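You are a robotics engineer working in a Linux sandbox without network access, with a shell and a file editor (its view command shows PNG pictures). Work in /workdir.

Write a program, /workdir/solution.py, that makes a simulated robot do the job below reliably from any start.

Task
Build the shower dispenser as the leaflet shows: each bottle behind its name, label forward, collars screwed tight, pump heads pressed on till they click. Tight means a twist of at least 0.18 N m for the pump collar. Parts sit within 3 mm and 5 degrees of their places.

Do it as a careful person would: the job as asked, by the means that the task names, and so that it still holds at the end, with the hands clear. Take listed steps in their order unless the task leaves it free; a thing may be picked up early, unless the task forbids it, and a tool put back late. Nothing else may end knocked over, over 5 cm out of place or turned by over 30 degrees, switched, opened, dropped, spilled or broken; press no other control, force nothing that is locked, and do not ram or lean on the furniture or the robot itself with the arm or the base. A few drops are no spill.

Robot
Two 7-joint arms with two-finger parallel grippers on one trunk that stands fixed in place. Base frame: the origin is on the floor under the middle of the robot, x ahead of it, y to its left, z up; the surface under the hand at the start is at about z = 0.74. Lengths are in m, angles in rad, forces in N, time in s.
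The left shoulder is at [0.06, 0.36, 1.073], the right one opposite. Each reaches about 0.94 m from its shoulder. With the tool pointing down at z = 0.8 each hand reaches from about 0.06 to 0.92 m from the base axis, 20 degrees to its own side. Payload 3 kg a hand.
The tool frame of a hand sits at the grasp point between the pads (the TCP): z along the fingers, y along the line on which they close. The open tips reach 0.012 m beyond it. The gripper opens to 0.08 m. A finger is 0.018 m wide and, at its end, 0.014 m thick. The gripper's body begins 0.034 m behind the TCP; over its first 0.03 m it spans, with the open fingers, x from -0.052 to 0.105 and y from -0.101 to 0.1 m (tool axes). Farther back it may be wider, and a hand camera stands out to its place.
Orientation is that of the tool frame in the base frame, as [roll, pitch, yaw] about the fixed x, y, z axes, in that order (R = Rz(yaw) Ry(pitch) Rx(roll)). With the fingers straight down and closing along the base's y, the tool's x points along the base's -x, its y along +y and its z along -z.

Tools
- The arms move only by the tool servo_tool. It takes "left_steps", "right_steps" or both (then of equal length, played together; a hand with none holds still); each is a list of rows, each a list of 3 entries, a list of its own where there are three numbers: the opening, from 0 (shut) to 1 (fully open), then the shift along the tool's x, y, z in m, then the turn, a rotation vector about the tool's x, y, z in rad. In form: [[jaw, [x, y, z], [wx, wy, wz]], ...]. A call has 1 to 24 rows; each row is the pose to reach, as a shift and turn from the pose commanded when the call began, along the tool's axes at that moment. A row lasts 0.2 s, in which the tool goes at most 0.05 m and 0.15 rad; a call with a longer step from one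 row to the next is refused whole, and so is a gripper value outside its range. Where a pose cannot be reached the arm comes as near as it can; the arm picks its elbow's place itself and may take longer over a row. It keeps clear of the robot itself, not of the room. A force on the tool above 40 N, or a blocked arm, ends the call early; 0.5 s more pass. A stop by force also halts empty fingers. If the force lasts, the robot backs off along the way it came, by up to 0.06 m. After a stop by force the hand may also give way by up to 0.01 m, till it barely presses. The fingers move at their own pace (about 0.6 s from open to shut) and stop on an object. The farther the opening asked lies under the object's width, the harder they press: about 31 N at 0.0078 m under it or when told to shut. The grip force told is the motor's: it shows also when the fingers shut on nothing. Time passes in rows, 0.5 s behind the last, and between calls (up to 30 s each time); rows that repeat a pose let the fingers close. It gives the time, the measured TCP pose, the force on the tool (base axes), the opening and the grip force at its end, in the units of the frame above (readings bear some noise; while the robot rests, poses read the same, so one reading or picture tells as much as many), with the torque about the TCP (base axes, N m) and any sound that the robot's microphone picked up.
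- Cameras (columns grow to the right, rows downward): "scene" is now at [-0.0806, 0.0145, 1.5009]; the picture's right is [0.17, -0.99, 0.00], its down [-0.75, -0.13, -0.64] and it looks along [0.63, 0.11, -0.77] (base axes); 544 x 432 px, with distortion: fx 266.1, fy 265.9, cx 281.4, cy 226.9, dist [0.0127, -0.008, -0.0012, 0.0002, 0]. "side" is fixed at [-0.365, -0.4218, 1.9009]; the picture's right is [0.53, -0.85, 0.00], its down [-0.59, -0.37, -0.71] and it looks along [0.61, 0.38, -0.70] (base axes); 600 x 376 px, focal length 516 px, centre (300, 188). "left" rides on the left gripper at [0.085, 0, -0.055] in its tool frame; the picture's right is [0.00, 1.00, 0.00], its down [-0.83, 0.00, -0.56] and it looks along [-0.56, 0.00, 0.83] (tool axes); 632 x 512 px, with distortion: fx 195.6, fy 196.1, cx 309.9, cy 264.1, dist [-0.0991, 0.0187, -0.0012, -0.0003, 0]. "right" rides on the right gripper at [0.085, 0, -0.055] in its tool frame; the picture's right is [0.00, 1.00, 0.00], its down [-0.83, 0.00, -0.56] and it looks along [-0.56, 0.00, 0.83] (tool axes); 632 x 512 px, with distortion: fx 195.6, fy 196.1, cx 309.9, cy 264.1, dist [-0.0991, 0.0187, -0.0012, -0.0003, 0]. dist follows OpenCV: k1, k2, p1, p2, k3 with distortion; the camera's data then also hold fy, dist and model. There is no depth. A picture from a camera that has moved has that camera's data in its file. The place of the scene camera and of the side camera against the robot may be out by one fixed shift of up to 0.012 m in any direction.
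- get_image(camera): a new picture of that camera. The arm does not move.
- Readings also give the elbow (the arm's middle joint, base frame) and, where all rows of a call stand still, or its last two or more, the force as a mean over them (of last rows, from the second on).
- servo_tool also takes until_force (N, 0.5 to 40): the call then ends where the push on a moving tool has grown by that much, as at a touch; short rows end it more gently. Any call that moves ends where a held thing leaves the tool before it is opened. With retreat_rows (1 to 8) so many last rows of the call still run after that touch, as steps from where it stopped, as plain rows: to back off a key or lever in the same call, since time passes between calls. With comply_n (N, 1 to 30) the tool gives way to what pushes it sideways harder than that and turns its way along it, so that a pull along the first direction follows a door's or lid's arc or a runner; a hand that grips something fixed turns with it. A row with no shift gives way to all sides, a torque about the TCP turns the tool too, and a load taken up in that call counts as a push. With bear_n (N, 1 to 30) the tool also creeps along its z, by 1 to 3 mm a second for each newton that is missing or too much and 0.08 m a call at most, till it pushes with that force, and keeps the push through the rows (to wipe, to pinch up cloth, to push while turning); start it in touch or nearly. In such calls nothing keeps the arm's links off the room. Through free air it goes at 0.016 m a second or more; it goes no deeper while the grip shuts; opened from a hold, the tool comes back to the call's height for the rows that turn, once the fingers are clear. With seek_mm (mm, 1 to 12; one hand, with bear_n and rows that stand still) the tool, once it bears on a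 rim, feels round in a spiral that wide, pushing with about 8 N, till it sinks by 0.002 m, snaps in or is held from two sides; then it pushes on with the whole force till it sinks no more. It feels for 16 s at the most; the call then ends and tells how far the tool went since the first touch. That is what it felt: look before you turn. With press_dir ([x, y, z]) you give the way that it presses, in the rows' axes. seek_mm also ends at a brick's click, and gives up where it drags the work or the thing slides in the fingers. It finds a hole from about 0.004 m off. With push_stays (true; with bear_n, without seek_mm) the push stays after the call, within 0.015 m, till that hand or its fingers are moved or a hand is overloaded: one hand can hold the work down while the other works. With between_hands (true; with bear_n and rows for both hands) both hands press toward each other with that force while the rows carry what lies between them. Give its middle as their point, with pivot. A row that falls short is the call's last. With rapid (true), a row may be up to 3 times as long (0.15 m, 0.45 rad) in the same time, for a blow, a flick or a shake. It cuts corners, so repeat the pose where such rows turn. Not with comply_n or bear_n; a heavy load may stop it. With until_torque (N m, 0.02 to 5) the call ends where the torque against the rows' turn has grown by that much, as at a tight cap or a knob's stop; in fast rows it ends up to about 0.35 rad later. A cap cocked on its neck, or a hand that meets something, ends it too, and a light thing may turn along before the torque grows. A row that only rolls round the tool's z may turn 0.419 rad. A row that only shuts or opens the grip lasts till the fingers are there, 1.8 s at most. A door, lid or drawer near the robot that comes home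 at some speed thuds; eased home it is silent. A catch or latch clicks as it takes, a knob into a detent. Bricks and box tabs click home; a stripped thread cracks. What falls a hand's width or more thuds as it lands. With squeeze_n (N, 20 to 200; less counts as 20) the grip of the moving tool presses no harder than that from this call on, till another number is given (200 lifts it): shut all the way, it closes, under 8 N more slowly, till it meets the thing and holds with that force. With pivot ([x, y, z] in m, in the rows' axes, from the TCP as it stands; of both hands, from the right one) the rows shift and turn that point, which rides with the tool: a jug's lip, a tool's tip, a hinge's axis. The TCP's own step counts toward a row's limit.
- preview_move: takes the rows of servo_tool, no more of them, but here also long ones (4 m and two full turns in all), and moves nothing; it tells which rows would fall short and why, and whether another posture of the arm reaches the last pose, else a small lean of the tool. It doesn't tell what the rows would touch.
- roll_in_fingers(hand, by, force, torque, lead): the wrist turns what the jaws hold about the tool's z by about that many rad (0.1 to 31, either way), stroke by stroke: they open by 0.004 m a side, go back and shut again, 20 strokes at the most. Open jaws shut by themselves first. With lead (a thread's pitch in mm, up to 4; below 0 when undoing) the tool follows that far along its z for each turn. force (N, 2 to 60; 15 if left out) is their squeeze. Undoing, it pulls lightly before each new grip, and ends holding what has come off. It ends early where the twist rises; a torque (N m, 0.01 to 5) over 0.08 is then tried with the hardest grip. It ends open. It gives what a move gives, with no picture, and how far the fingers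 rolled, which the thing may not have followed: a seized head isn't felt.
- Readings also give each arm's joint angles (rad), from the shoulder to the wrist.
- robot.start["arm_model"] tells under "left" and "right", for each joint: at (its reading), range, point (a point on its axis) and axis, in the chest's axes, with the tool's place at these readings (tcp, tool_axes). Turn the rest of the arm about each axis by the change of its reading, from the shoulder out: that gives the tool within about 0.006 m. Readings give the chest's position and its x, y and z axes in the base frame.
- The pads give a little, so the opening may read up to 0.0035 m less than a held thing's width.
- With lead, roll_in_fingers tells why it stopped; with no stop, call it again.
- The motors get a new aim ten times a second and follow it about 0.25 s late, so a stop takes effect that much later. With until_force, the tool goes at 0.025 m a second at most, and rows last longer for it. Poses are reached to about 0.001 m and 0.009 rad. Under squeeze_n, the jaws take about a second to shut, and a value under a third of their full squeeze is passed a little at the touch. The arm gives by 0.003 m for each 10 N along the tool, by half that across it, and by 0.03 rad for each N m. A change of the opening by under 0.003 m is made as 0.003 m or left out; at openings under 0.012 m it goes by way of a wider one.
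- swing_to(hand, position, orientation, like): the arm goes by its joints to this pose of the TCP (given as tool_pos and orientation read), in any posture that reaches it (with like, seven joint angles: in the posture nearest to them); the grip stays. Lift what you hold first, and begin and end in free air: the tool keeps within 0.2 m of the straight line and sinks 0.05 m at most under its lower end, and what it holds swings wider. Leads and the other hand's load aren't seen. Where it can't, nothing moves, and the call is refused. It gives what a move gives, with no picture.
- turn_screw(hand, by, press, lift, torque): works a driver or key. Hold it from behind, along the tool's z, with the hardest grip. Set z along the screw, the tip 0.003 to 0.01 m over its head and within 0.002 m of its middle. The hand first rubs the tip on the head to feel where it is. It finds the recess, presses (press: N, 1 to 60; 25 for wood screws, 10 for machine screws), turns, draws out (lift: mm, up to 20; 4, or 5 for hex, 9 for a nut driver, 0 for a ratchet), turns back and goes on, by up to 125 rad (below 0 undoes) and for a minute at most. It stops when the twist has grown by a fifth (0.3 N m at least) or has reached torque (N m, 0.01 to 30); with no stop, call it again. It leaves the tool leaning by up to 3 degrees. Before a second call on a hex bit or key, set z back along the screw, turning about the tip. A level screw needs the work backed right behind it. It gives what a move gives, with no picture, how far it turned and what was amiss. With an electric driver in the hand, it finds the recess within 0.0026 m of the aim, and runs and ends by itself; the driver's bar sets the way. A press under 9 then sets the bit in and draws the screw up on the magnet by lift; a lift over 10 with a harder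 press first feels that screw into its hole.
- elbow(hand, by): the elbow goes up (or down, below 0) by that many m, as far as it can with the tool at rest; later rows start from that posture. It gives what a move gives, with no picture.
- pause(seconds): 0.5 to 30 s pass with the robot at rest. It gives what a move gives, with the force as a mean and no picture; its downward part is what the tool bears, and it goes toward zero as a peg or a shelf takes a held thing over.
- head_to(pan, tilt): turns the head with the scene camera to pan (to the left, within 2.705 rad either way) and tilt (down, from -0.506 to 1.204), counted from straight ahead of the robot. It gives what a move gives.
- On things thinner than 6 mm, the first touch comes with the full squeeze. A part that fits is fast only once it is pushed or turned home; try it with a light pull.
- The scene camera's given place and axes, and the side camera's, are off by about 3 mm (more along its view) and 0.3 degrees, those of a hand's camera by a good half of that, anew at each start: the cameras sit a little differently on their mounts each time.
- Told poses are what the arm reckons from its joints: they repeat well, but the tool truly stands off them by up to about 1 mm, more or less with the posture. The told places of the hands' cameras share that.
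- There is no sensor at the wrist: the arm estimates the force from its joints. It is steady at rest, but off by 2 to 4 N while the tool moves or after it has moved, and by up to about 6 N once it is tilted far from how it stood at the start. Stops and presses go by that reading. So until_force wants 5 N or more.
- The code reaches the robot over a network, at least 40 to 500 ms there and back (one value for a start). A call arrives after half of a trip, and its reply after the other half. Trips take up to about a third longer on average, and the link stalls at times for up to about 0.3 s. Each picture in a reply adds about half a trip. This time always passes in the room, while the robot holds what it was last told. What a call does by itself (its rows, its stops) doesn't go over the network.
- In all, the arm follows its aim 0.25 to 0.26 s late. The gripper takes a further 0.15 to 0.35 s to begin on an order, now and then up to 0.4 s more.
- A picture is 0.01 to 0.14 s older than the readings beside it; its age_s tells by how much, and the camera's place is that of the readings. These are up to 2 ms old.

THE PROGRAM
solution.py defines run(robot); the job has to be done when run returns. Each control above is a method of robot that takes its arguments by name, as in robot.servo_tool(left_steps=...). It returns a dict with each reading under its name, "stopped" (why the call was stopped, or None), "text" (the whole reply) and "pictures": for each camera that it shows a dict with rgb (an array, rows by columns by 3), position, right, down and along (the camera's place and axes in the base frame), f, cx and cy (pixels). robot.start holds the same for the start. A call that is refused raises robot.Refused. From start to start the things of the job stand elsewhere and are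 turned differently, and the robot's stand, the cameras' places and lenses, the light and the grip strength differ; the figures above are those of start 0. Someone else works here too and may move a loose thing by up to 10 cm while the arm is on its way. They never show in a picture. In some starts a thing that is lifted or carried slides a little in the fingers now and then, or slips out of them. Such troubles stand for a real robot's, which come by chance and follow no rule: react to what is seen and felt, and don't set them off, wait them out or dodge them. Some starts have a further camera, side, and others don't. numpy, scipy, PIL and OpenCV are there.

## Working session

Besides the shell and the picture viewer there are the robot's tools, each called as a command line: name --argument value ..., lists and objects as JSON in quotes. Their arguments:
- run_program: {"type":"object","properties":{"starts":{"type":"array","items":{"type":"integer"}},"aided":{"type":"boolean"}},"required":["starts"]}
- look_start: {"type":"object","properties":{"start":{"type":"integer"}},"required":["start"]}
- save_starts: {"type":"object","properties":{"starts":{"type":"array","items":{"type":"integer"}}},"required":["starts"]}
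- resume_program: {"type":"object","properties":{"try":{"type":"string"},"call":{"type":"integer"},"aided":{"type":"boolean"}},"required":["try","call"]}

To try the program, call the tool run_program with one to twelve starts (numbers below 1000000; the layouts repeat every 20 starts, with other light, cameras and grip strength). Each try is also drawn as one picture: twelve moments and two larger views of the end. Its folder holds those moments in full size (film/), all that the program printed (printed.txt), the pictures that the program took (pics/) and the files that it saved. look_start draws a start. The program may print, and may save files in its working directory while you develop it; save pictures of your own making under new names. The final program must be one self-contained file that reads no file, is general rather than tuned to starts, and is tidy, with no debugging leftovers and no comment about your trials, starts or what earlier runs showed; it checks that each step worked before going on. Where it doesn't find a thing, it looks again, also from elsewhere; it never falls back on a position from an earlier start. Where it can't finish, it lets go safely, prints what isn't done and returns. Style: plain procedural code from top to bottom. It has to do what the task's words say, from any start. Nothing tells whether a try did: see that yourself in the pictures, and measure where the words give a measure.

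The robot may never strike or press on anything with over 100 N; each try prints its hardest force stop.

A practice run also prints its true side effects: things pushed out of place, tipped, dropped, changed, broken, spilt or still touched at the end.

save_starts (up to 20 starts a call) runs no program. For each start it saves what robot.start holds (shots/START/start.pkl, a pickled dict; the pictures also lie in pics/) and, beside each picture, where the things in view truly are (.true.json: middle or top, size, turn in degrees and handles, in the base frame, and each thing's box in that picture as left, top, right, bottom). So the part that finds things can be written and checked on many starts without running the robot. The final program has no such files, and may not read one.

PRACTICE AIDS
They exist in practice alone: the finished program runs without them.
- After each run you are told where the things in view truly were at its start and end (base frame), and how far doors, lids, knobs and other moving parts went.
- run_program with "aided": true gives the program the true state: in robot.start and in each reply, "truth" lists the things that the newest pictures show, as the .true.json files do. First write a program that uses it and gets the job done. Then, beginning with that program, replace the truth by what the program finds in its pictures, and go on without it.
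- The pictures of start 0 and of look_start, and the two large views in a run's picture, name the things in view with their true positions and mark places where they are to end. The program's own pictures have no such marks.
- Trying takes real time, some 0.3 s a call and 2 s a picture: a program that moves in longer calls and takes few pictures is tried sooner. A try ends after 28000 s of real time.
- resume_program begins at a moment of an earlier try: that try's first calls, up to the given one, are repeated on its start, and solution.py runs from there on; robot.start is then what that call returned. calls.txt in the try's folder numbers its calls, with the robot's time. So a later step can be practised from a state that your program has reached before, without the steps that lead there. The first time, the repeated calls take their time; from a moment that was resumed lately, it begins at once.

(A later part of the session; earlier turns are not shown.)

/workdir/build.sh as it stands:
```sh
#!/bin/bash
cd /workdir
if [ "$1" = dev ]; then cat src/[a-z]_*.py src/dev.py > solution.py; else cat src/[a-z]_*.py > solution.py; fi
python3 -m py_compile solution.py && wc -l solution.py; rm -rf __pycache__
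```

```bash
cd /workdir && cat src/e_plan.py src/f_move.py
```

```text
# ---------------------------------------------------------------- reach, room and grasps

NO_WAY = SimpleNamespace(cost=np.inf)


def shoulder(hand):
    return np.array([0.06, 0.36 * SIDE[hand], 1.073])


def bearing(hand, point):
    x, y, _ = point - shoulder(hand)
    return np.arctan2(y, x)


def easy_yaw(hand, point):
    """The hand's turn that leaves the last joint in the middle of its range."""
    return bearing(hand, point) - SIDE[hand] * 45 * DEG


def hand_pose(point, yaw, tilt=0.0):
    """Fingers down; at yaw 0 they close along y, with the camera on the robot's side."""
    return shift(*point) @ spin(z=yaw) @ spin(y=tilt) @ DOWN


def split(hand, T):
    """Position, yaw and lean of a tool pose, such that blending them keeps the wrist in its range."""
    axis = np.cross([0, 0, -1], T[:3, 2])
    lean = axis * np.arctan2(norm(axis), -T[2, 2]) / max(norm(axis), 1e-12)
    easy = easy_yaw(hand, T[:3, 3])
    yaw = easy + wrap(yaw_of(spin(*-lean) @ T @ DOWN) - easy)
    return np.r_[T[:3, 3], yaw, apply(spin(z=-yaw), lean)[:2]]


def join(v):
    return shift(*v[:3]) @ spin(z=v[3]) @ spin(v[4], v[5]) @ DOWN


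def wrist_of(T):
    return T[:3, 3] - 0.207 * T[:3, 2]


def stretch(hand, T):
    """The distance from the shoulder to the wrist's middle joint that a tool pose asks for."""
    d = wrist_of(T) - shoulder(hand)
    along = d @ T[:3, 2]
    return np.hypot(np.sqrt(d @ d - along * along) - 0.088, along)


def within_reach(hand, T):
    """The pose, drawn level toward the shoulder if it lies beyond the arm's reach."""
    while stretch(hand, T) > 0.709:
        T = shift(*apply(spin(z=bearing(hand, T[:3, 3])), np.array([-0.003, 0, 0]))) @ T
    return T


def arm_cost(hand, T, lift):
    """How awkward a tool pose, and the same pose lifted, is for the arm with its elbow up."""
    reach = max(stretch(hand, T), stretch(hand, shift(z=lift) @ T))
    heading = bearing(hand, wrist_of(T))
    out, _, up = apply(spin(z=-heading), wrist_of(T) - shoulder(hand))
    forward, sideways, down = apply(spin(z=-heading), T[:3, 2])
    # A hand in line with the forearm can lean sideways only if the elbow swings far out.
    bend = (np.arctan2(out - 0.088, -up) - np.arctan2(forward, -down)
            - np.interp(stretch(hand, T), (0.3, 0.5, 0.7), (1.16, 0.92, 0.45)))
    roll = SIDE[hand] * (split(hand, T)[3] - heading)
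    wound = abs(roll + 45 * DEG) + 0.7 * abs(sideways)
    # The elbow also swings outward as the wrist winds up; the arm has to stay over the work place.
    ahead = np.interp(out, (0.5, 0.8), (0.12, 0.29))
    elbow = 0.36 + ahead * SIDE[hand] * np.sin(heading) + max(0, 0.02 - 0.033 * roll) * np.cos(heading)
    room = SIDE[hand] * world.kit[1, 3] + 0.415
    if (reach > 0.707 or wound > 138 * DEG or bend < -0.2 or abs(sideways) > 0.1 + max(0, bend)
            or elbow > max(0.35, room + 0.03) or SIDE[hand] * wrist_of(T)[1] > room + 0.05):
        return np.inf
    return (150 * max(0, reach - 0.69) + 4 * max(0, wound - 110 * DEG) + 50 * max(0, elbow - room)
            + 0.2 * abs(roll + 0.4) + abs(sideways))


def obstacles(thing):
    """All else as upright prisms: frame, half lengths, corner radius and top."""
    prisms = []
    for is_round, T, half in blockers_for(thing) + placed([LEAFLET], world.kit):
        longest = T[:3, np.argmax(half * norm(T[:2, :3], axis=0))]
        frame = shift(*T[:3, 3]) @ spin(z=np.arctan2(longest[1], longest[0]))
        a, b, c = np.abs(frame[:3, :3].T @ T[:3, :3]) @ half
        radius = min(a, b) if is_round and abs(T[2, 2]) > 0.9 else 0
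        prisms.append((frame, a - radius, b - radius, radius, T[2, 3] + c))
    return prisms


def clearance(P, prisms):
    """The least gap, up to 0.03 m, between points and prisms; a gap in height counts threefold."""
    least, low, centre = 0.03, P[:, 2].min(), P[:, :2].mean(0)
    for frame, a, b, radius, top in prisms:
        if top > low - least / 3 and np.hypot(*(frame[:2, 3] - centre)) < 0.2 + a + b:
            near = P[P[:, 2] < top + least / 3]
            x, y = np.abs((near[:, :2] - frame[:2, 3]) @ frame[:2, :2]).T
            aside = np.hypot(np.maximum(x - a, 0), np.maximum(y - b, 0)) - radius
            least = min(least, np.maximum(aside, 3 * (near[:, 2] - top)).min())
    return least


def pose_cost(hand, T, points, prisms, lift=0.0):
    """How awkward a tool pose is: endless where the arm can't take it or the hand has no room."""
    upright = T[2, 2] < -np.cos(56 * DEG) and abs(T[2, 1]) < np.sin(14 * DEG)
    cost = arm_cost(hand, T, lift) if upright else np.inf
    if np.isinf(cost):
        return cost
    P = apply(T, points)
    gap, heights = clearance(P, prisms), P[:, 2] - ground(P, 0.003)
    if gap < 0.002 or heights.min() < 0.0008 or heights[:len(PALM)].min() < 0.004:
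        return np.inf
    return cost + 400 * max(0, 0.012 - gap)


def ceiling(thing):
    """A height at which a foot or finger passes over everything else."""
    return max(prism[-1] for prism in obstacles(thing)[:-1]) + 0.015


@lru_cache(maxsize=None)
def hold_pose(tip, yaw, tilt):
    """The tool pose in a part's frame with the finger tips at the given height on it; angles in degrees."""
    height = tip + 0.007 * np.cos(tilt * DEG) + 0.009 * abs(np.sin(tilt * DEG))
    return hand_pose((0, 0, height), yaw * DEG, tilt * DEG) @ shift(z=-0.005)


def has_fallen(thing):
    return bool(lean_of(thing.pose) > 30 * DEG)


def fouls_itself(kind, hold):
    """Whether the palm would meet the very part that the fingers hold."""
    P = apply(hold, PALM)
    return any((np.abs(apply(inv(middle), P)) < half + 0.002).all(1).any()
               for _, middle, half in SHAPES[kind]['solids'])


def plan_grasp(thing, goal, alike):
    """The easiest way to take a part and set it down at goal, or at goal turned by one of alike.
    Where room is short the hand leans, or stands aside so that one finger draws the part in."""
    prisms, top = obstacles(thing), ceiling(thing)
    grips = KINDS[thing.kind].grips + BODY_GRIPS * (thing.kind == 'bottle' and has_fallen(thing))
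    small = thing.kind in ('collar', 'head')
    asides = (0, -0.01, 0.01, -0.018, 0.018) if small else (0,)
    hands = [h for h in HANDS if (inv(world.kit) @ thing.pose)[1, 3] * SIDE[h] > -0.1]
    leans = np.array([lean_of(thing.pose), lean_of(goal)]) / DEG
    options = sorted((norm(leans - abs(tilt)) / 14 + 200 * abs(aside) + min(i, 1), hand, i, tilt, aside)
                     for hand, i, tilt, aside in product(hands, range(len(grips)), range(-125, 126, 5), asides)
                     if np.abs(leans - abs(tilt)).max() < 57 and (i or abs(tilt) <= 90))
    best = NO_WAY
    for base, hand, i, tilt, aside in options:
        if base > best.cost - 0.5:
            break
        tip, width, ways = grips[i]
        if i and fouls_itself(thing.kind, hold_pose(tip, ways[0], tilt)):
            continue
        opening = width + (0.01 + 2 * abs(aside) if aside else 0.016 if small else 0.024)
        wide, narrow = hand_points(opening), hand_points(width + 0.01)
        puts = {}
        for way in ways:
            take = hold_pose(tip, way, tilt) @ shift(y=aside)
            cost = base + pose_cost(hand, thing.pose @ take, wide, prisms, top - thing.pose[2, 3])
            for turn in alike if cost < best.cost else ():
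                yaw = (way + turn) % 360
                if yaw not in puts:
                    puts[yaw] = pose_cost(hand, goal @ hold_pose(tip, yaw, tilt), narrow, prisms, top - goal[2, 3])
                total = cost + puts[yaw] + 0.3 * abs(wrap(yaw_of(thing.pose) - yaw_of(goal) - turn * DEG))
                if total < best.cost:
                    best = SimpleNamespace(cost=total, hand=hand, take=take, width=width, opening=opening,
                                           goal=goal @ spin(z=turn * DEG))
    return best


def free_places(thing, rest, yaws):
    """Where on the board a part has room in the given rest, the places nearest to it first."""
    prisms, edges = obstacles(thing), SHAPES[thing.kind]['edges'][::3, :3]
    spots = apply(world.kit, grid(np.arange(-0.15, 0.1, 0.045), span(0.3, 0.05), [0]))
    for spot, yaw in product(sorted(spots, key=lambda p: norm(p - thing.pose[:3, 3])), yaws):
        place = shift(*spot) @ spin(z=yaw) @ rest
        P = apply(place, edges)
        if clearance(P, prisms) > 0.02 and ground(P).min() == world.kit[2, 3]:
            yield place


def plan_via(thing, places, goal):
    """The easiest among the first few ways to set a part down at one of places,
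    from where it can be taken on to goal or, with none given, be stood up."""
    start, alike = thing.pose, KINDS[thing.kind].alike

    def ways():
        for place in places:
            thing.pose = place
            if goal is None:
                onward = plan_grasp(thing, shift(*place[:2, 3], world.kit[2, 3]), ANY)
            else:
                onward = plan_grasp(thing, goal, alike)
            thing.pose = start
            grasp = NO_WAY if onward is NO_WAY else plan_grasp(thing, place, alike)
            if grasp is not NO_WAY:
                grasp.cost += onward.cost
                yield grasp

    return min(islice(ways(), 25), key=lambda grasp: grasp.cost, default=NO_WAY)


def plan_relay(thing, goal):
    """A move to a free place from which a part can be taken on to goal; or, for one that has fallen
    over, to where it lies better."""
    if plan_grasp(thing, thing.pose, [0]) is NO_WAY:
        raise Trouble(f'there is no room to take the {thing.kind}')
    yaws = yaw_of(goal) + span(160 * DEG, 40 * DEG)
    if thing.kind in STORES:
        places = [world.kit @ store for store in STORES[thing.kind] if not overlaps(thing, world.kit @ store)]
    else:
        places = islice(free_places(thing, np.eye(4), [0] if thing.kind == 'collar' else yaws), 90)
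    grasp = plan_via(thing, places, goal)
    if grasp is NO_WAY and has_fallen(thing):
        turn = 90 * round(np.arctan2(thing.pose[2, 1], -thing.pose[2, 0]) / (90 * DEG))
        rest = toppled(thing.kind, turn, 90 if thing.kind == 'bottle' else 82.5)
        grasp = plan_via(thing, free_places(thing, rest, yaws), None if thing.kind == 'bottle' else goal)
    if grasp is NO_WAY:
        raise Trouble(f'there is no way to take the {thing.kind}')
    return grasp


def viewpoint(hand, point, yaw):
    """A tool pose in easy reach from which the camera looks down on a point of the board."""
    inward = shoulder(hand) + [0.4, -0.2 * SIDE[hand], 0] - point
    inward = np.r_[inward[:2] / norm(inward[:2]), 0]
    above = np.r_[point[:2], world.kit[2, 3] + 0.2]
    options = [(hand_pose(above + pull * inward, yaw + turn), 20 * pull + 2 * abs(turn))
               for pull in np.arange(0, 0.35, 0.03) for turn in span(60 * DEG, 20 * DEG)]
    points, prisms = hand_points(0.08), obstacles(None)
    return min(options, key=lambda option: option[1] + pose_cost(hand, option[0], points, prisms))[0]


def plan_strokes(collar):
    """The hand with the widest free arc round a collar, and that arc's ends."""
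    point, prisms = np.r_[collar.pose[:2, 3], world.kit[2, 3] + 0.127], obstacles(collar)
    points, best = hand_points(0.042), (-np.inf,)
    for hand in HANDS:
        bonus = 0.5 * (hand == world.busy) - 100 * max(0, stretch(hand, hand_pose(point, 0)) - 0.69)
        low = None
        for yaw in easy_yaw(hand, point) + span(120 * DEG, 5 * DEG):
            T = hand_pose(point, yaw)
            if np.isinf(pose_cost(hand, T, points, prisms, 0.05)) or clearance(apply(T, points), prisms) < 0.0035:
                low = None
                continue
            low = yaw if low is None else low
            if 30 * DEG < yaw - low < 202 * DEG:
                best = max(best, (yaw - low + bonus, hand, low, yaw))
    if len(best) == 1:
        raise Trouble('there is no room to turn a collar')
    return best[1:]


def plan_press(point):
    """The hand and the pose with which the shut fingers come straight down on a point most easily."""
    points, prisms = hand_points(0), obstacles(None)
    cost, hand, yaw = min((pose_cost(hand, hand_pose(point, yaw), points, prisms, 0.04) + abs(yaw)
                           + 0.7 * (hand != world.busy), hand, yaw)
                          for hand in HANDS for yaw in span(60 * DEG, 15 * DEG))
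    if np.isinf(cost):
        raise Trouble('a pump head is out of reach')
    return hand, hand_pose(point, yaw)


# ---------------------------------------------------------------- moving and looking

def reading(hand, name):
    return world.reply[f'{hand}_{name}']


def tool_pose(hand):
    """The measured tool pose, with the correction from the hand's last picture."""
    T = shift(*reading(hand, 'tool_pos'))
    T[:3, :3] = Rotation.from_euler('xyz', reading(hand, 'orientation')).as_matrix()
    return world.correction[hand] @ T


def servo(hand, poses, opening=None, **options):
    """One call of rows; tells whether it ended at a touch that was asked for."""
    if opening is not None:
        world.opening[hand] = min(opening, 0.08)
    steps = [untwist(inv(world.aim[hand]) @ T) for T in poses]
    rows = [[float(world.opening[hand] / 0.08), d[:3].tolist(), d[3:].tolist()] for d in steps]
    world.reply = world.robot.servo_tool(**{f'{hand}_steps': rows}, **options)
    stopped = world.reply['stopped']
    short = any('out of reach' in name for name in world.reply)
    world.aim[hand] = tool_pose(hand) if stopped or short else poses[-1]
    if stopped and 'asked' not in stopped:
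        raise Trouble(stopped)
    miss = untwist(inv(world.aim[hand]) @ poses[-1])
    if not stopped and (norm(miss[:3]) > 0.008 or norm(miss[3:]) > 0.06):
        raise Trouble('the arm does not reach')
    return bool(stopped)


def move(hand, T, opening=None, step=0.045, **options):
    """Goes straight to T in rows of at most step; tells whether a touch ended it."""
    while True:
        start = split(hand, world.aim[hand])
        d = split(hand, T) - start
        turn = 0.4 if np.abs(d[[0, 1, 2, 4, 5]]).max() < 1e-6 else min(0.14, 4.5 * step + 0.01)
        n = int(max(norm(d[:3]) / step, (abs(d[3]) + norm(d[4:])) / turn)) + 1
        touched = servo(hand, [join(start + d * (i + 1) / n) for i in range(min(n, 24))], opening, **options)
        if touched or n <= 24:
            return touched


def rise(hand, by, step=0.045):
    move(hand, shift(z=by) @ world.aim[hand], step=step)


def set_jaws(hand, opening, **options):
    servo(hand, [world.aim[hand]], opening, **options)


def wait(seconds):
    world.reply = world.robot.pause(seconds=seconds)


def keep_elbow_up(hand):
    """Brings back an elbow that has swung to the side, where it could meet the walls."""
    heading = bearing(hand, wrist_of(world.aim[hand]))
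    if abs(apply(spin(z=-heading), reading(hand, 'elbow') - shoulder(hand))[1]) > 0.06:
        world.reply = world.robot.elbow(hand=hand, by=0.2)


def travel(hand, T, opening=None):
    """Goes up, over everything on the board, and down to T; more slowly with a part in hand,
    and in short legs where the hand changes its lean."""
    points = hand_points(0.08)
    if world.held:
        points = np.vstack([points, apply(world.in_hand, SHAPES[world.held.kind]['edges'][:, :3])])
    hang = max(-(points @ pose[2, :3]).min() for pose in (world.aim[hand], T))
    height = max(ceiling(world.held) + hang, T[2, 3])
    lift, cruise = (0.016, 0.03) if world.held else (0.045, 0.045)
    if world.aim[hand][2, 3] < height - 0.002:
        move(hand, within_reach(hand, shift(z=height - world.aim[hand][2, 3]) @ world.aim[hand]), step=lift)
    start, end = split(hand, world.aim[hand]), split(hand, shift(z=height - T[2, 3]) @ T)
    for waypoint in np.linspace(start, end, 2 + int(norm((end - start)[4:]) / (20 * DEG)))[1:]:
        move(hand, within_reach(hand, join(waypoint)), opening, cruise)
        keep_elbow_up(hand)
    if norm((world.aim[hand] - T)[:3, 3]) > 0.0005:
        move(hand, within_reach(hand, T), step=cruise)


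def park(hand):
    travel(hand, world.kit @ hand_pose((-0.15, 0.28 * SIDE[hand], 0.3), 0))


def use(hand):
    """Only one hand is over the work at a time."""
    if world.busy not in (None, hand):
        park(world.busy)
    world.busy = hand


def snapshot(hand):
    """A picture from the hand at rest, placed by the arm's readings."""
    wait(0.7)
    picture = world.robot.get_image(camera=hand)['pictures'][hand]
    world.aim[hand] = tool_pose(hand)
    world.mount.setdefault(hand, inv(world.aim[hand]) @ camera_pose(picture))
    return make_view(picture, hand, world.aim[hand], reading(hand, 'opening'))


def look(hand):
    """A picture placed by the kit in it, which also corrects the hand's own place."""
    world.correction[hand] = world.bias[hand]
    view = snapshot(hand)
    if world.held:
        world.held.pose = view['tool'] @ world.in_hand
    world.correction[hand] = align(view) @ world.bias[hand]
    world.aim[hand] = view['tool']
    if world.held:
        world.held.pose = view['tool'] @ world.in_hand
    return view


def look_at_caddy(hand):
    """A picture from over the caddy, and how the caddy has shifted since it was last seen."""
    for _ in range(2):
        view = look(hand)
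        change = follow_caddy(view)
        if change is not None:
            return view, change
        rise(hand, 0.04, 0.016)
    raise Trouble('the caddy is not to be seen')


def views_from(hand, places, take=look):
    """Pictures from over each (point, yaw)."""
    use(hand)
    views = []
    for point, yaw in places:
        travel(hand, viewpoint(hand, point, yaw), 0.08)
        views.append(take(hand))
    return views
```

```bash
cd /workdir && cat src/g_steps.py
```

```text
# ---------------------------------------------------------------- finding everything

def overview(hand):
    """Places from which a hand sees its half of the board from two sides."""
    return [(apply(world.kit, np.array([x, y * SIDE[hand], 0])), yaw_of(world.kit) + yaw * SIDE[hand] * DEG)
            for x, y, yaw in ((-0.08, 0.05, 0), (-0.03, 0.23, 0), (0, 0.23, -90))]


def find_work_place():
    """Finds the kit and calibrates both cameras on it; gives the pictures taken for that."""
    for x in (None, 0.4, 0.55):
        for hand in HANDS if x else ():
            move(hand, hand_pose((x, 0.22 * SIDE[hand], 1.08), 0))
        world.kit = world.caddy = find_kit([snapshot(hand) for hand in HANDS])
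        if world.kit is not None:
            break
    else:
        raise Trouble('the kit is not to be seen')
    park('left')
    views = []
    for hand, kit_sigma in (('right', 0.005), ('left', 0.001)):
        own = views_from(hand, overview(hand), snapshot)
        kit = calibrate(hand, own, kit_sigma)
        if not views:
            world.kit = world.caddy = kit
        world.bias[hand] = world.kit @ inv(kit)
        views += own
    for view in views:
        view['tool'] = world.bias[view['hand']] @ view['tool']
        align(view)
    return views


def survey():
    """Finds all parts; gives the bottle for each slot, by the colours of bottles and name plates."""
    views = find_work_place()
    for kind in KINDS:
        locate(of_kind(kind), views, apply(world.kit, np.array([-0.03, 0, 0])), 0.38)
    find_missing()
    plates = [apply(world.caddy, grid([-0.0312], y + span(0.024, 0.002), np.arange(0.009, 0.022, 0.002)))
              for y in SLOTS]
    order = np.argsort([redness(plate, views, solids_of(world.things)) for plate in plates])
    for bottle in of_kind('bottle'):
        bottle.hue = bottle_hue(bottle.pose, views, blockers_for(bottle))
    return dict(zip(order, sorted(of_kind('bottle'), key=lambda t: t.hue)))


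def lose(thing, point):
    thing.pose, thing.last_seen = None, point.copy()


def drop_stale(views, point):
    """Forgets the places of the loose parts round a point that the pictures show to be empty."""
    for thing in world.things:
        if thing.pose is not None and thing.slot is None and norm((thing.pose[:3, 3] - point)[:2]) < 0.2:
            _, support, shown = fit_resting(thing, thing.pose, views)
            if support < 0.25 and shown > 0.8:
                lose(thing, thing.pose[:3, 3])


def look_round(thing):
    """Looks for a part round the place where it was last seen."""
    point = thing.last_seen
    side = (inv(world.kit) @ shift(*point))[1, 3]
    hand = world.busy if abs(side) < 0.1 else 'left' if side > 0 else 'right'
    views = views_from(hand, [(point, easy_yaw(hand, point) + SIDE[hand] * turn * DEG) for turn in (50, -40)])
    drop_stale(views, point)
    if thing.seat is not None and norm((thing.seat[:3, 3] - point)[:2]) < 0.03:
        thing.pose, support = fit_seated(thing, thing.seat, views)
        if support < SURE or not is_near(thing, thing.seat, 0.025):
            thing.pose = None
    locate([thing], views, point, 0.17)


def find_missing():
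    """Looks for parts that are not where they were: round their last place, then everywhere."""
    for thing in world.things:
        if thing.pose is None and thing.last_seen is not None:
            look_round(thing)
    for far_side in (False, True):
        if all(t.pose is not None for t in world.things):
            return
        views = []
        for hand in sorted(HANDS, key=lambda h: h != world.busy):
            places = overview(hand)
            if far_side:
                places = [(point + [0.09, 0, 0], yaw - SIDE[hand] * 60 * DEG) for point, yaw in places]
            views += views_from(hand, places)
        for kind in KINDS:
            locate(of_kind(kind), views, world.kit[:3, 3], 0.55)
    for thing in world.things:
        if thing.pose is None:
            raise Trouble(f'a {thing.kind} is not to be found')


def check_loose_parts(view, thing):
    """Follows the part to be taken, and makes sure that it and those round it are still there."""
    start = thing.pose
    thing.pose, support, _ = fit_any_turn(thing, start, [view])
    if support < 0.38:
        lose(thing, start[:3, 3])
    drop_stale([view], start[:3, 3])
    if any(t.pose is None for t in world.things):
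        raise Trouble('a part has been moved')
    if thing.kind == 'bottle':
        read_label(thing, view)
    change = untwist(inv(start) @ thing.pose)
    if norm(change[:3]) > 0.004 or norm(change[3:]) > 8 * DEG:
        raise Trouble(f'the {thing.kind} is not quite where it was')


def make_sure_of_label(bottle):
    """Looks squarely at the broad faces of a standing bottle till it is clear which has the label."""
    hand = 'left' if (inv(world.kit) @ bottle.pose)[1, 3] > -0.1 else 'right'
    easy = easy_yaw(hand, bottle.pose[:3, 3])
    for yaw in sorted(yaw_of(bottle.pose) + np.array([0, np.pi]), key=lambda yaw: abs(wrap(yaw - easy))):
        if bottle.label_weight < 0.5:
            point = bottle.pose[:3, 3] - 0.07 * np.array([np.cos(yaw), np.sin(yaw), 0])
            read_label(bottle, views_from(hand, [(point, yaw)])[0])


# ---------------------------------------------------------------- taking and setting down

def holds(hand):
    return reading(hand, 'grip_force') > 5 and -0.005 < reading(hand, 'opening') - world.width < 0.003


def pick(thing, grasp):
    hand = grasp.hand
    use(hand)
    travel(hand, shift(z=0.05) @ thing.pose @ grasp.take, grasp.opening)
    above = look(hand)
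    check_loose_parts(above, thing)
    if move(hand, thing.pose @ grasp.take, until_force=8):
        if world.aim[hand][2, 3] - (thing.pose @ grasp.take)[2, 3] > 0.002:
            raise Trouble(f'the hand met something on its way to the {thing.kind}')
    view = snapshot(hand)
    pose, _, _ = fit_resting(thing, thing.pose, [above, view], height=0.0005)
    if fit_resting(thing, pose, [view], FINE[-1:])[1] < 0.28 or norm((pose - thing.pose)[:3, 3]) > 0.004:
        raise Trouble(f'the {thing.kind} is not between the fingers')
    world.width = grasp.width
    set_jaws(hand, 0, squeeze_n=200)
    if not holds(hand):
        raise Trouble(f'the fingers did not close on the {thing.kind}')
    # The fingers draw the part to their middle.
    aside = (inv(view['tool']) @ grip_frame(view['tool'], pose))[1, 3]
    world.held, world.in_hand = thing, shift(y=-aside) @ inv(view['tool']) @ pose
    world.origin = thing.pose = view['tool'] @ world.in_hand


def seat_over(base, goal, view):
    """The goal, moved over the top of the part underneath as the picture shows that."""
    shape = SHAPES[base.kind]
    top = shift(z=shape['edges'][:, 2].max())
    pose, support, _ = fit(shape, base.pose, [view], blockers_for(base), base.pose @ top,
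                           [0.001, 0.001, 0.0001, 0.006, 0.006, 0.01])
    if support > 0.3:
        base.pose = pose
    return shift(*(base.pose @ top - goal)[:2, 3]) @ goal


def line_up(thing, hand, goal, base, height):
    """Brings the held part over its goal and measures both; gives the goal as seen."""
    for _ in range(3):
        move(hand, shift(z=height) @ goal @ inv(world.in_hand), step=0.02)
        if not holds(hand):
            raise Trouble(f'the {thing.kind} has left the fingers')
        view, shifted = look_at_caddy(hand) if thing.seat is not None else (look(hand), np.eye(4))
        if norm((shifted @ goal - goal)[:3, 3]) > 0.01:
            raise Trouble('the caddy has been moved')
        goal = shifted @ goal
        thing.pose = fit_held(thing, view)
        change = untwist(inv(view['tool'] @ world.in_hand) @ thing.pose)
        world.in_hand = inv(view['tool']) @ thing.pose
        if base:
            goal = seat_over(base, goal, view)
        if norm(change[:3]) < 0.002 and norm(change[3:]) < 3 * DEG:
            break
    return goal


def lower(thing, hand, goal, base):
    """Carries the held part to its goal and lets it down till it rests there.
    Where it catches on a rim, it tries again a little to each side."""
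    kind = KINDS[thing.kind]
    high = max(kind.above, ceiling(thing) - goal[2, 3])
    travel(hand, shift(z=high) @ goal @ inv(world.in_hand))
    if high > kind.above + 0.005:
        goal = line_up(thing, hand, goal, base, high)
    for aside in 0.0012 * np.array([(0, 0), (-1, 0), (1, 0), (0, -1), (0, 1)]):
        goal = line_up(thing, hand, goal, base, kind.above)
        seated = shift(*world.aim[hand][:2, :2] @ aside) @ goal @ inv(world.in_hand)
        move(hand, shift(z=kind.above - 0.002) @ seated)
        move(hand, shift(z=-0.004) @ seated, until_force=8)
        if world.aim[hand][2, 3] - seated[2, 3] < kind.slack:
            return goal
        rise(hand, seated[2, 3] + kind.above - world.aim[hand][2, 3], 0.016)
    raise Trouble(f'the {thing.kind} does not go in')


def press_down(hand, depth):
    """A firm, slow push straight down."""
    move(hand, shift(z=-depth) @ world.aim[hand], step=0.001, until_force=28)


def let_go(hand):
    thing = world.held
    thing.pose = tool_pose(hand) @ world.in_hand
    set_jaws(hand, world.width + 0.01)
    world.held = None
    rise(hand, 0.05, 0.025)


def see_at(thing, seat, view):
    """Measures a part that should now rest at seat or a little over it."""
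    thing.pose, support = fit_seated(thing, seat, [view])
    if support < 0.36:
        lose(thing, seat[:3, 3])
        raise Trouble(f'the {thing.kind} is not where it was put')
    if thing.kind == 'bottle':
        read_label(thing, view)


def seat_of(kind, slot):
    return world.caddy @ shift(0, SLOTS[slot], KINDS[kind].seat)


def is_near(thing, goal, height):
    d = thing.pose[:3, 3] - goal[:3, 3]
    return norm(d[:2]) < 0.0035 and -0.007 < d[2] < height


def faces(thing, goal):
    turned = min(abs(wrap(yaw_of(thing.pose) - yaw_of(goal) - turn * DEG)) for turn in KINDS[thing.kind].alike)
    return turned < 3.5 * DEG and lean_of(thing.pose) < 4 * DEG


def free_hand():
    """Puts back what is still held, and opens the fingers."""
    hand, thing = world.busy, world.held
    wait(1.0)
    world.aim[hand] = tool_pose(hand)
    if thing and holds(hand):
        back = world.origin @ inv(world.in_hand)
        travel(hand, shift(z=KINDS[thing.kind].above) @ back)
        move(hand, shift(z=-0.002) @ back, until_force=8)
        let_go(hand)
    elif thing:
        world.held = None
        lose(thing, world.aim[hand][:3, 3])
    if world.opening[hand] == 0:
        set_jaws(hand, reading(hand, 'opening') + 0.01)


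def regain():
    """After trouble: frees the hand, looks for what is missing, and checks the caddy's place."""
    free_hand()
    find_missing()
    travel(world.busy, viewpoint(world.busy, world.caddy[:3, 3], yaw_of(world.caddy)))
    look_at_caddy(world.busy)


def persist(step, *arguments):
    """Repeats a step till it tells that it is done, clearing up after any trouble."""
    trouble = None
    for _ in range(14):
        try:
            if trouble:
                regain()
            trouble = None
            if step(*arguments):
                return
        except Trouble as error:
            trouble = error
    raise Trouble(trouble or 'a part does not come to sit in its place')


def bring(thing, slot, base):
    """Takes a part to its seat, or to a place from which it can be taken there."""
    thing.seat = seat_of(thing.kind, slot)
    fallen = thing.kind == 'bottle' and has_fallen(thing)
    if thing.kind == 'bottle' and not fallen:
        make_sure_of_label(thing)
    grasp = NO_WAY if fallen else plan_grasp(thing, thing.seat, KINDS[thing.kind].alike)
    if grasp is NO_WAY:
        grasp, thing.seat, base = plan_relay(thing, thing.seat), None, None
    pick(thing, grasp)
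    goal = lower(thing, grasp.hand, grasp.goal, base)
    if thing.kind == 'head' and base:
        press_down(grasp.hand, 0.02)
    let_go(grasp.hand)
    see_at(thing, goal, look(grasp.hand))


def install(thing, slot, base=None):
    """One try at putting a part in its place; tells whether it sits there."""
    def sits():
        seat = seat_of(thing.kind, slot)
        return is_near(thing, seat, 0.002) and faces(thing, seat)

    if thing.kind == 'head':
        if not is_near(thing, seat_of('head', slot), 0.012):
            bring(thing, slot, base)
        if is_near(thing, seat_of('head', slot), 0.012):
            press_home(thing)
    elif not sits():
        bring(thing, slot, base)
    if sits():
        thing.slot = slot
    return thing.slot is not None


def press_home(head):
    """Turns the spout of a head on its stem to the front, and presses on the head's top with the
    shut fingers: that clicks it if it hasn't clicked yet, and sets it straight."""
    goal = shift(*head.pose[:3, 3]) @ spin(z=yaw_of(world.caddy))
    if not faces(head, goal):
        grasp = plan_grasp(head, goal, [0])
        if grasp is NO_WAY:
            raise Trouble('there is no way to turn a pump head')
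        pick(head, grasp)
        move(grasp.hand, shift(*(head.pose - goal)[:3, 3]) @ goal @ inv(world.in_hand), step=0.01)
        let_go(grasp.hand)
    hand, touch = plan_press(goal[:3, 3] + [0, 0, 0.034])
    use(hand)
    travel(hand, touch, 0)
    press_down(hand, 0.024)
    move(hand, shift(z=0.025) @ touch)
    set_jaws(hand, 0.04)
    see_at(head, goal, look(hand))


# ---------------------------------------------------------------- screwing

def stroke(hand, point, low, high, squeeze):
    """One turn of the collar to the right, ended gently; gives the twist that it then holds against."""
    move(hand, hand_pose(point, high), 0.042)
    set_jaws(hand, 0, squeeze_n=squeeze)
    if not 0.029 < reading(hand, 'opening') < 0.037:
        raise Trouble('the fingers did not close on the collar')
    sink = 0.0005 + PITCH * (high - low) / (2 * np.pi)
    move(hand, hand_pose(point - [0, 0, sink], low + 8 * DEG), until_torque=0.28)
    servo(hand, [world.aim[hand] @ spin(z=turn * DEG) for turn in (4, 8)])
    gripping = reading(hand, 'wrist_torque')[2]
    set_jaws(hand, 0.042, squeeze_n=200)
    return gripping - reading(hand, 'wrist_torque')[2]


def screw(collar):
    """Turns a collar down till two strokes in a row show well over the twist that is asked;
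    tells whether it is then down on its neck."""
    hand, low, high = plan_strokes(collar)
    use(hand)
    height = world.kit[2, 3] + 0.13
    travel(hand, hand_pose((*collar.pose[:2, 3], height + 0.045), high), 0.046)
    view, _ = look_at_caddy(hand)
    see_at(collar, collar.pose, view)
    point = np.r_[collar.pose[:2, 3], height]
    move(hand, hand_pose(point + [0, 0, 0.035], high), step=0.02)
    if move(hand, hand_pose(point, high), until_force=8) and world.aim[hand][2, 3] > height + 0.002:
        raise Trouble('the hand met something on its way to the collar')
    twists = [0, 0]
    while min(twists[-2:]) < 0.22 or sum(twists[-2:]) < 0.6:
        if (len(twists) - 6) * (high - low) > 1000 * DEG:
            raise Trouble('a collar does not get tight')
        twists.append(stroke(hand, point, low, high, 25 + 2 * sum(t > 0.13 for t in twists)))
    rise(hand, 0.045)
    view, _ = look_at_caddy(hand)
    seat = shift(*collar.pose[:2, 3], world.kit[2, 3] + SCREWED_SEAT)
    see_at(collar, seat, view)
    return is_near(collar, seat, 0.002)


# ---------------------------------------------------------------- the job

def in_slot(kind, slot):
    return next(t for t in of_kind(kind) if t.slot == slot)


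def install_bottles(bottles):
    """One try with the next bottle, one that has fallen over last; tells whether all are in."""
    slot = min((slot for slot in range(3) if bottles[slot].slot is None), key=lambda s: has_fallen(bottles[s]))
    install(bottles[slot], slot)
    return all(bottle.slot is not None for bottle in bottles.values())


def install_any(kind, slot, under):
    """One try with the loose part of a kind that is at the slot already, or is the easiest to bring."""
    seat = seat_of(kind, slot)
    thing = min((t for t in of_kind(kind) if t.slot is None),
                key=lambda t: -1 if is_near(t, seat, 0.03) else plan_grasp(t, seat, KINDS[kind].alike).cost)
    return install(thing, slot, in_slot(under, slot))


def build(undone):
    persist(install_bottles, survey())
    undone.remove('bottles')
    persist(install, of_kind('bar')[0], 1)
    undone.remove('locking bar')
    for slot in (2, 1, 0):
        persist(install_any, 'pump', slot, 'bottle')
    undone.remove('pumps')
    for slot in (2, 1, 0):
        persist(install_any, 'collar', slot, 'pump')
        persist(screw, in_slot('collar', slot))
    undone.remove('collars')
    for slot in (2, 1, 0):
        persist(install_any, 'head', slot, 'pump')
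    undone.remove('pump heads')


def stand_clear():
    """Takes the working hand away from the work, empty."""
    if world.busy:
        free_hand()
        park(world.busy)


def run(robot):
    kinds = ['bar'] + ['bottle', 'pump', 'collar', 'head'] * 3
    vars(world).update(robot=robot, reply=robot.start, kit=None, busy=None, held=None, mount={}, bias={},
                       correction={hand: np.eye(4) for hand in HANDS}, opening={hand: 0.08 for hand in HANDS},
                       things=[SimpleNamespace(kind=kind, pose=None, last_seen=None, seat=None, slot=None,
                                               hue=None, label_weight=0.0) for kind in kinds])
    world.aim = {hand: tool_pose(hand) for hand in HANDS}
    undone = ['bottles', 'locking bar', 'pumps', 'collars', 'pump heads']
    try:
        build(undone)
    except (Trouble, robot.Refused) as error:
        print(f'Stopped: {error}. Not done: {", ".join(undone)}.')
    try:
        stand_clear()
    except (Trouble, robot.Refused) as error:
        print(f'The hand is not clear of the work: {error}.')
    if not undone:
        print('The dispenser is built.')
```

```bash
cd /workdir && cat src/dev.py tmp/sum.py tmp/inj_topple.py tmp/t13.py tmp/ed.py; ls runs
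```

```text
# ================================================================ development wrapper
import pickle, time, traceback, functools
np.set_printoptions(precision=1, suppress=True, linewidth=220)
LOG = []
LOGF = open('log.txt', 'w')
DEV = SimpleNamespace(truth=None, calls=0, depth=0, tq='', cpu=time.process_time())
NAME = {'bottle': 'bottle', 'bar': 'locking bar', 'pump': 'dispenser pump', 'collar': 'pump collar', 'head': 'pump head'}


def say(*a):
    t = world.reply['time'] if hasattr(world, 'reply') else 0
    print('%4.0f #%d' % (t, DEV.calls), ' ' * DEV.depth, *a, file=LOGF)
    LOGF.flush()


def rel(T):
    if T is None:
        return 'None'
    R = inv(world.kit) @ T
    return '(%.1f %.1f %.1f y%.0f l%.1f)' % (*(R[:3, 3] * 1000), yaw_of(R) / DEG, lean_of(R) / DEG)


def off(thing):
    if DEV.truth is None or thing.pose is None:
        return ''
    c = []
    for e in DEV.truth:
        if NAME[thing.kind] in e['name'] and 'foot_top_z' in e:
            T = shift(e['centre'][0], e['centre'][1], e['foot_top_z'][0]) @ spin(z=(e['yaw'] + 90) * DEG)
            c.append((T @ shift(0.0085) if thing.kind == 'head' else T, e))
    if not c:
        return 'no truth'
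    T, e = min(c, key=lambda x: norm(x[0][:3, 3] - thing.pose[:3, 3]))
    return 'err %s y%.0f true tilt %s' % ((thing.pose - T)[:3, 3] * 1000, wrap(yaw_of(thing.pose) - yaw_of(T)) / DEG, e['tilt'])


class Spy:
    def __init__(self, robot):
        self.robot, self.start, self.Refused = robot, robot.start, robot.Refused

    def __getattr__(self, name):
        def call(**kw):
            r = getattr(self.robot, name)(**kw)
            DEV.calls += 1
            if 'truth' in r and r.get('pictures'):
                DEV.truth = r['truth']
            LOG.append(dict(call=name, n=DEV.calls, kw={k: v for k, v in kw.items() if 'steps' not in k},
                            r={k: v for k, v in r.items() if k not in ('truth', 'pictures', 'text')}))
            if name == 'get_image':
                p = dict(r['pictures'][kw['camera']])
                p['png'] = cv2.imencode('.png', p.pop('rgb'))[1]
                DEV.pic = p
            if r.get('heard'):
                say('HEARD', r['heard'])
            if r.get('stopped') and 'as much as was asked' not in r['stopped']:
                say('STOP', r['stopped'])
            for k in r if name != 'elbow' else ():
                if not k.startswith(('left_', 'right_', 'chest', 'head ', 'stopped', 'time', 'text', 'truth', 'pictures', 'taken', 'heard', 'stops so', 'hardest')) and 'allow a turn' not in k:
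                    say('NOTE', k, str(r[k])[:100])
            if 'until_torque' in kw and r['stopped']:
                DEV.tq = r['stopped'][11:17]
            return r
        return call


def _init(self, message):
    Exception.__init__(self, message)
    say('TROUBLE', message)
Trouble.__init__ = _init


def hook(name, after=None, before=None):
    inner = globals()[name]
    @functools.wraps(inner)
    def outer(*a, **k):
        if before:
            before(*a, **k)
        out = inner(*a, **k)
        if after:
            after(out, *a, **k)
        return out
    globals()[name] = outer


def _snap(view, hand):
    LOG.append(dict(tag=traceback.extract_stack()[-5].name + '/' + traceback.extract_stack()[-3].name, hand=hand, pic=DEV.pic, T=view['tool'].copy(), opening=view['opening'], truth=DEV.truth,
                    n=DEV.calls, time=world.reply['time'], kit=world.kit, caddy=getattr(world, 'caddy', None), mount=dict(world.mount), bias=dict(world.bias), origin=getattr(world, 'origin', None),
                    things=[dict(vars(t)) for t in world.things], held=[t is world.held for t in world.things], in_hand=getattr(world, 'in_hand', None)))


def gdesc(g):
    if np.isinf(g.cost):
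        return 'NONE'
    return '%s cost %.1f tilt %.0f yaw %.0f open %.0f' % (g.hand, g.cost, lean_of(g.take @ DOWN) / DEG, yaw_of(g.take @ DOWN) / DEG, g.opening * 1000)


hook('snapshot', _snap)
hook('find_kit', lambda out, v: say('kit', None if out is None else (out[:3, 3] * 1000, round(yaw_of(out) / DEG, 2))))
hook('calibrate', lambda out, h, v, s: say('calibrated', h, out[:3, 3] * 1000, round(yaw_of(out) / DEG, 2)))
hook('survey', lambda out: [say('found', t.kind, rel(t.pose), t.hue and round(t.hue, 2), round(t.label_weight, 1), off(t)) for t in world.things])
hook('install', lambda out, t, s, b=None: say('INSTALLED' if out else 'NOT YET', t.kind, rel(t.pose), off(t), 'cpu %.0f' % (time.process_time() - DEV.cpu)), lambda t, s, b=None: say('== install', t.kind, s, rel(t.pose)))
hook('pick', lambda out, t, g: say('picked', 'open %.1f' % (reading(g.hand, 'opening') * 1000), reading(g.hand, 'grip_force')), lambda t, g: say('pick', gdesc(g), rel(g.goal)))
hook('check_loose_parts', lambda out, v, t: say('hover', rel(t.pose), off(t)))
def _held(out, t, v):
    d = untwist(inv(t.pose) @ out)
    say('held change', d[:3] * 1000, d[3:] / DEG, off(SimpleNamespace(kind=t.kind, pose=out)))
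hook('fit_held', _held)
hook('seat_over', lambda out, b, g, v: say('seat', rel(out), 'base', off(b)))
hook('lower', lambda out, t, h, g, b: say('lowered dz %.1f' % ((world.aim[h] @ world.in_hand - out)[2, 3] * 1000), reading(h, 'contact_force')))
hook('press_down', lambda out, h, d: say('pressed', reading(h, 'contact_force'), rel(world.aim[h])))
hook('see_at', lambda out, t, g, v: say('seen', rel(t.pose), '%.2f' % DEV.sup, off(t)))
hook('stroke', lambda out, h, p, lo, hi, s: (say('stroke %.0f squeeze %d twist %.2f' % ((hi - lo) / DEG, s, out), DEV.tq), setattr(DEV, 'tq', '')))
hook('locate', lambda out, ts, v, c, r: say('locate', ts[0].kind, [rel(t.pose) for t in ts]))
hook('lose', lambda out, t, p: say('LOSE', t.kind))
hook('plan_relay', lambda out, t, g: say('RELAY', rel(out.goal)))
_fit = fit
def fit(*a, **k):
    out = _fit(*a, **k)
    DEV.fit = out
    return out
hook('follow_caddy', lambda out, v: say('caddy', rel(world.caddy), '%.2f %.2f %.2f' % (yaw_of(inv(world.kit) @ world.caddy) / DEG, *DEV.fit[1:]), 'LOST' if out is None else ''))
hook('fit_seated', lambda out, t, s, v: setattr(DEV, 'sup', out[1]))
_run = run


def run(robot):
    try:
        _run(Spy(robot))
    except Exception as error:
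        traceback.print_exc(file=LOGF)
        print('CRASH', repr(error)[:100])
    say('END cpu %.0f' % (time.process_time() - DEV.cpu))
    pickle.dump(LOG, open('log.pkl', 'wb'))
import sys,glob,re
import numpy as np
for d in sorted(sum([glob.glob('/workdir/runs/'+p) for p in sys.argv[1:]],[])):
    try: lines=open(d+'/log.txt').read().splitlines()
    except: continue
    print('=====',d.split('/')[-1],lines[-1].strip()[:60])
    cur='';tw=[];tilt=[];clicks=0
    for l in lines:
        if '== install' in l: cur=' '.join(l.split('== install ')[1].split()[:2])
        m=re.search(r'twist (-?[\d.]+) (\S*)',l)
        if m and 'stroke' in l: tw.append(m.group(1).replace('0.','.')+('*' if m.group(2) else ''))
        elif tw and 'seen' in l: print('    tw',cur,' '.join(tw)); tw=[]
        if 'HEARD' in l and 'click' in l: clicks+=1; continue
        if any(k in l for k in('TROUBLE','NOTE','HEARD','LOSE','RELAY','NOT YET','LOST','Error','Traceback')): print('  [%s]'%cur,l.strip()[:150])
        if 'locate' in l and cur: print('  [%s]'%cur,l.strip()[:150])
        m=re.search(r'held change \[(.*?)\] \[(.*?)\]',l)
        if m:
            a,b=[np.array(x.split(),float) for x in m.groups()]
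            if np.linalg.norm(a)>1.5 or np.linalg.norm(b)>3: print('  [%s]'%cur,l.strip()[:150])
        m=re.search(r'INSTALLED (\w+).*true tilt (\d+)',l)
        if m and int(m.group(2))>1: print('  [%s]'%cur,l.strip()[:150])
    print('    clicks',clicks)

# ---- practice: topple one bottle, then stop once the bottles are in
_pick = pick
def pick(thing, grasp):
    _pick(thing, grasp)
    if not hasattr(DEV, 'rng'):
        DEV.rng = np.random.default_rng(int(world.robot.start['left_tool_pos'][0] * 1e4)); DEV.k = DEV.rng.integers(3)
    DEV.k -= 1
    if DEV.k == -1:
        h = grasp.hand
        rise(h, 0.035, 0.016); T0 = world.aim[h]
        a = DEV.rng.uniform(-np.pi, np.pi)
        T1 = shift(*T0[:3, 3]) @ spin(z=DEV.rng.uniform(-.5, .5)) @ spin(0.5 * np.cos(a) * 0.5, 0.55 * np.sign(np.sin(a))) @ shift(*-T0[:3, 3]) @ T0
        move(h, T1, step=0.02); set_jaws(h, 0.06); rise(h, 0.06); move(h, shift(z=0.06) @ T0, 0)
        raise Trouble('INJECTED drop')
def build(undone):
    persist(install_bottles, survey())
    undone.remove('bottles')
from t12 import *
import sys
rng=np.random.default_rng(int(sys.argv[1])); kind=sys.argv[2]
for k in range(int(sys.argv[3])):
    s=rng.integers(20); layout(s); t0=time.time()
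    if kind=='pump':
        for i,n in enumerate(('gel','cond','sham')):
            b=[t for t in world.things if n in t.name][0]; b.pose=seat_of('bottle',i); b.slot=i
        b=of_kind('bar')[0]; b.pose=seat_of('bar',1); b.slot=1
    t=of_kind(kind)[rng.integers(3)]
    for o,i in zip([o for o in of_kind(kind) if o is not t],(0,2)): o.pose=seat_of(kind,i); o.slot=i
    p=t.pose[:3,3].copy()
    while True:
        q=p+np.r_[rng.normal(0,0.045,2),0]; q[2]=ground(q[None])[0]
        T=shift(*q)@spin(z=rng.uniform(-3.14,3.14))@(toppled('bottle',90*rng.integers(4),90) if kind=='bottle' else toppled('pump',0,82.5))
        P=apply(T,np.vstack([rims(x,.004)[:,:3] for x in SHAPES[kind]['solids']]))
        if clearance(P,obstacles(t))>0.001 and (q[2]>.75 or ground(P).max()<.75): break
    t.pose=T; goal=seat_of(kind,1); out=[]
    for step in range(4):
        g=NO_WAY if (kind=='bottle' and lean_of(t.pose)>.5) else plan_grasp(t,goal,KINDS[kind].alike)
        if g is not NO_WAY: out.append('seat:'+desc(t,g)); break
        try: g=plan_relay(t,goal)
        except Trouble: out.append('FAIL'); break
        out.append(('lie:' if lean_of(g.goal)>.5 else 'stand:')+desc(t,g)); t.pose=g.goal
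    print(s,world.kit[:2,3],(inv(world.kit)@T)[:3,3],'neck to %.0f'%(np.arctan2(T[1,2],T[0,2])/DEG),*out,'%.0fs'%(time.time()-t0),flush=True)
def sub(f,a,b):
    s=open(f).read(); assert s.count(a)==1,(f,a,s.count(a)); open(f,'w').write(s.replace(a,b))
def between(f,a,b,new):
    s=open(f).read(); i=s.index(a); j=s.index(b,i) if b else len(s); open(f,'w').write(s[:i]+new+s[j:])
A,B,C,D,E,F,G=['/workdir/src/'+n+'.py' for n in('a_base','b_shapes','c_vision','d_parts','e_plan','f_move','g_steps')]
V='/workdir/src/dev.py'
002_start10
003_start0
004_start0
005_start0
006_start0
007_start0
008_start0
009_start0
010_start0
011_start1
011_start10
011_start18
011_start2
011_start3
011_start4
011_start5
011_start9
012_start21
012_start22
012_start23
012_start25
012_start26
012_start27
013_start28
013_start29
013_start30
013_start31
013_start32
013_start33
013_start34
013_start35
013_start37
013_start38
013_start40
013_start44
014_start1
014_start2
015_start2
016_start2
017_start2
018_start41
018_start42
018_start43
018_start45
019_start41
019_start43
019_start45
019_start46
019_start47
019_start48
020_start42
020_start49
020_start50
020_start51
020_start52
020_start53
021_start53
```

```bash
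cd /workdir/tmp && timeout 550 python3 t13.py 0 bottle 24 2>&1 | cut -c1-220
```

```text
17 [0.61 0.  ] [0.11 0.21 0.02] neck to -174 lie:l9t90 stand:l8t55 seat:l1 18s
16 [0.71 0.1 ] [0.07 0.21 0.02] neck to 16 lie:l7t90 stand:l6t55 seat:l0 15s
11 [0.66 0.1 ] [0.05 0.23 0.02] neck to 129 lie:l7t90 stand:l7t55 seat:l0 20s
0 [0.56 0.1 ] [-0.04  0.25  0.02] neck to 15 stand:l8t50 seat:l1 6s
1 [0.61 0.15] [0.05 0.28 0.02] neck to -135 lie:l7t90 stand:l7t40 seat:l1 18s
13 [0.71 0.05] [0.16 0.18 0.02] neck to 179 lie:l8t90 stand:l7t55 seat:l1 19s
16 [0.71 0.1 ] [0.02 0.23 0.02] neck to 68 stand:l7t55 seat:l0 7s
7 [0.66 0.  ] [0.05 0.34 0.02] neck to -68 stand:l9t55 seat:l1 7s
8 [0.66 0.  ] [0.02 0.26 0.02] neck to -51 lie:l8t90 stand:l7t40 seat:l0 21s
11 [0.66 0.1 ] [-0.02  0.29  0.02] neck to -39 stand:l7t55 seat:l0 7s
6 [0.61 0.05] [0.12 0.19 0.02] neck to 135 lie:l7t90 stand:l7t55 seat:l0 18s
1 [0.61 0.15] [-0.15  0.28  0.02] neck to -18 stand:l7t40 seat:l1 8s
15 [0.66 0.05] [0.05 0.32 0.02] neck to -108 stand:l10t55 seat:l1 8s
18 [ 0.61 -0.05] [-0.09  0.22  0.02] neck to 62 stand:l9t35 seat:l1 8s
3 [0.71 0.  ] [0.05 0.15 0.02] neck to 46 lie:l7t90 stand:l8t50 seat:l1 21s
15 [0.66 0.05] [0.05 0.26 0.02] neck to -0 lie:l7t90 stand:l7t50 seat:l1 18s
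8 [0.66 0.  ] [-0.04  0.29  0.02] neck to -14 stand:l11t55 seat:l1 7s
16 [0.71 0.1 ] [0.06 0.19 0.02] neck to 155 lie:l7t90 stand:l7t55 seat:l1 15s
3 [0.71 0.  ] [0.07 0.19 0.02] neck to 168 lie:l7t90 stand:l8t50 seat:l1 18s
0 [0.56 0.1 ] [-0.01  0.25  0.02] neck to -126 lie:l8t90 stand:l7t40 seat:l1 17s
10 [0.66 0.15] [0.01 0.27 0.02] neck to -7 lie:l6t90 stand:l6t45 seat:l0 16s
4 [0.76 0.  ] [0.05 0.27 0.02] neck to 14 lie:l9t90 stand:l9t35 seat:l2t10 34s
13 [0.71 0.05] [0.13 0.16 0.02] neck to -174 lie:l8t90 stand:l7t55 seat:l1 18s
1 [0.61 0.15] [0.12 0.34 0.02] neck to -156 lie:l7t90 stand:l7t50 seat:l1 15s
```

```bash
cd /workdir && ./build.sh dev && cat tmp/inj_topple.py >> solution.py
```

```text
1669 solution.py
```

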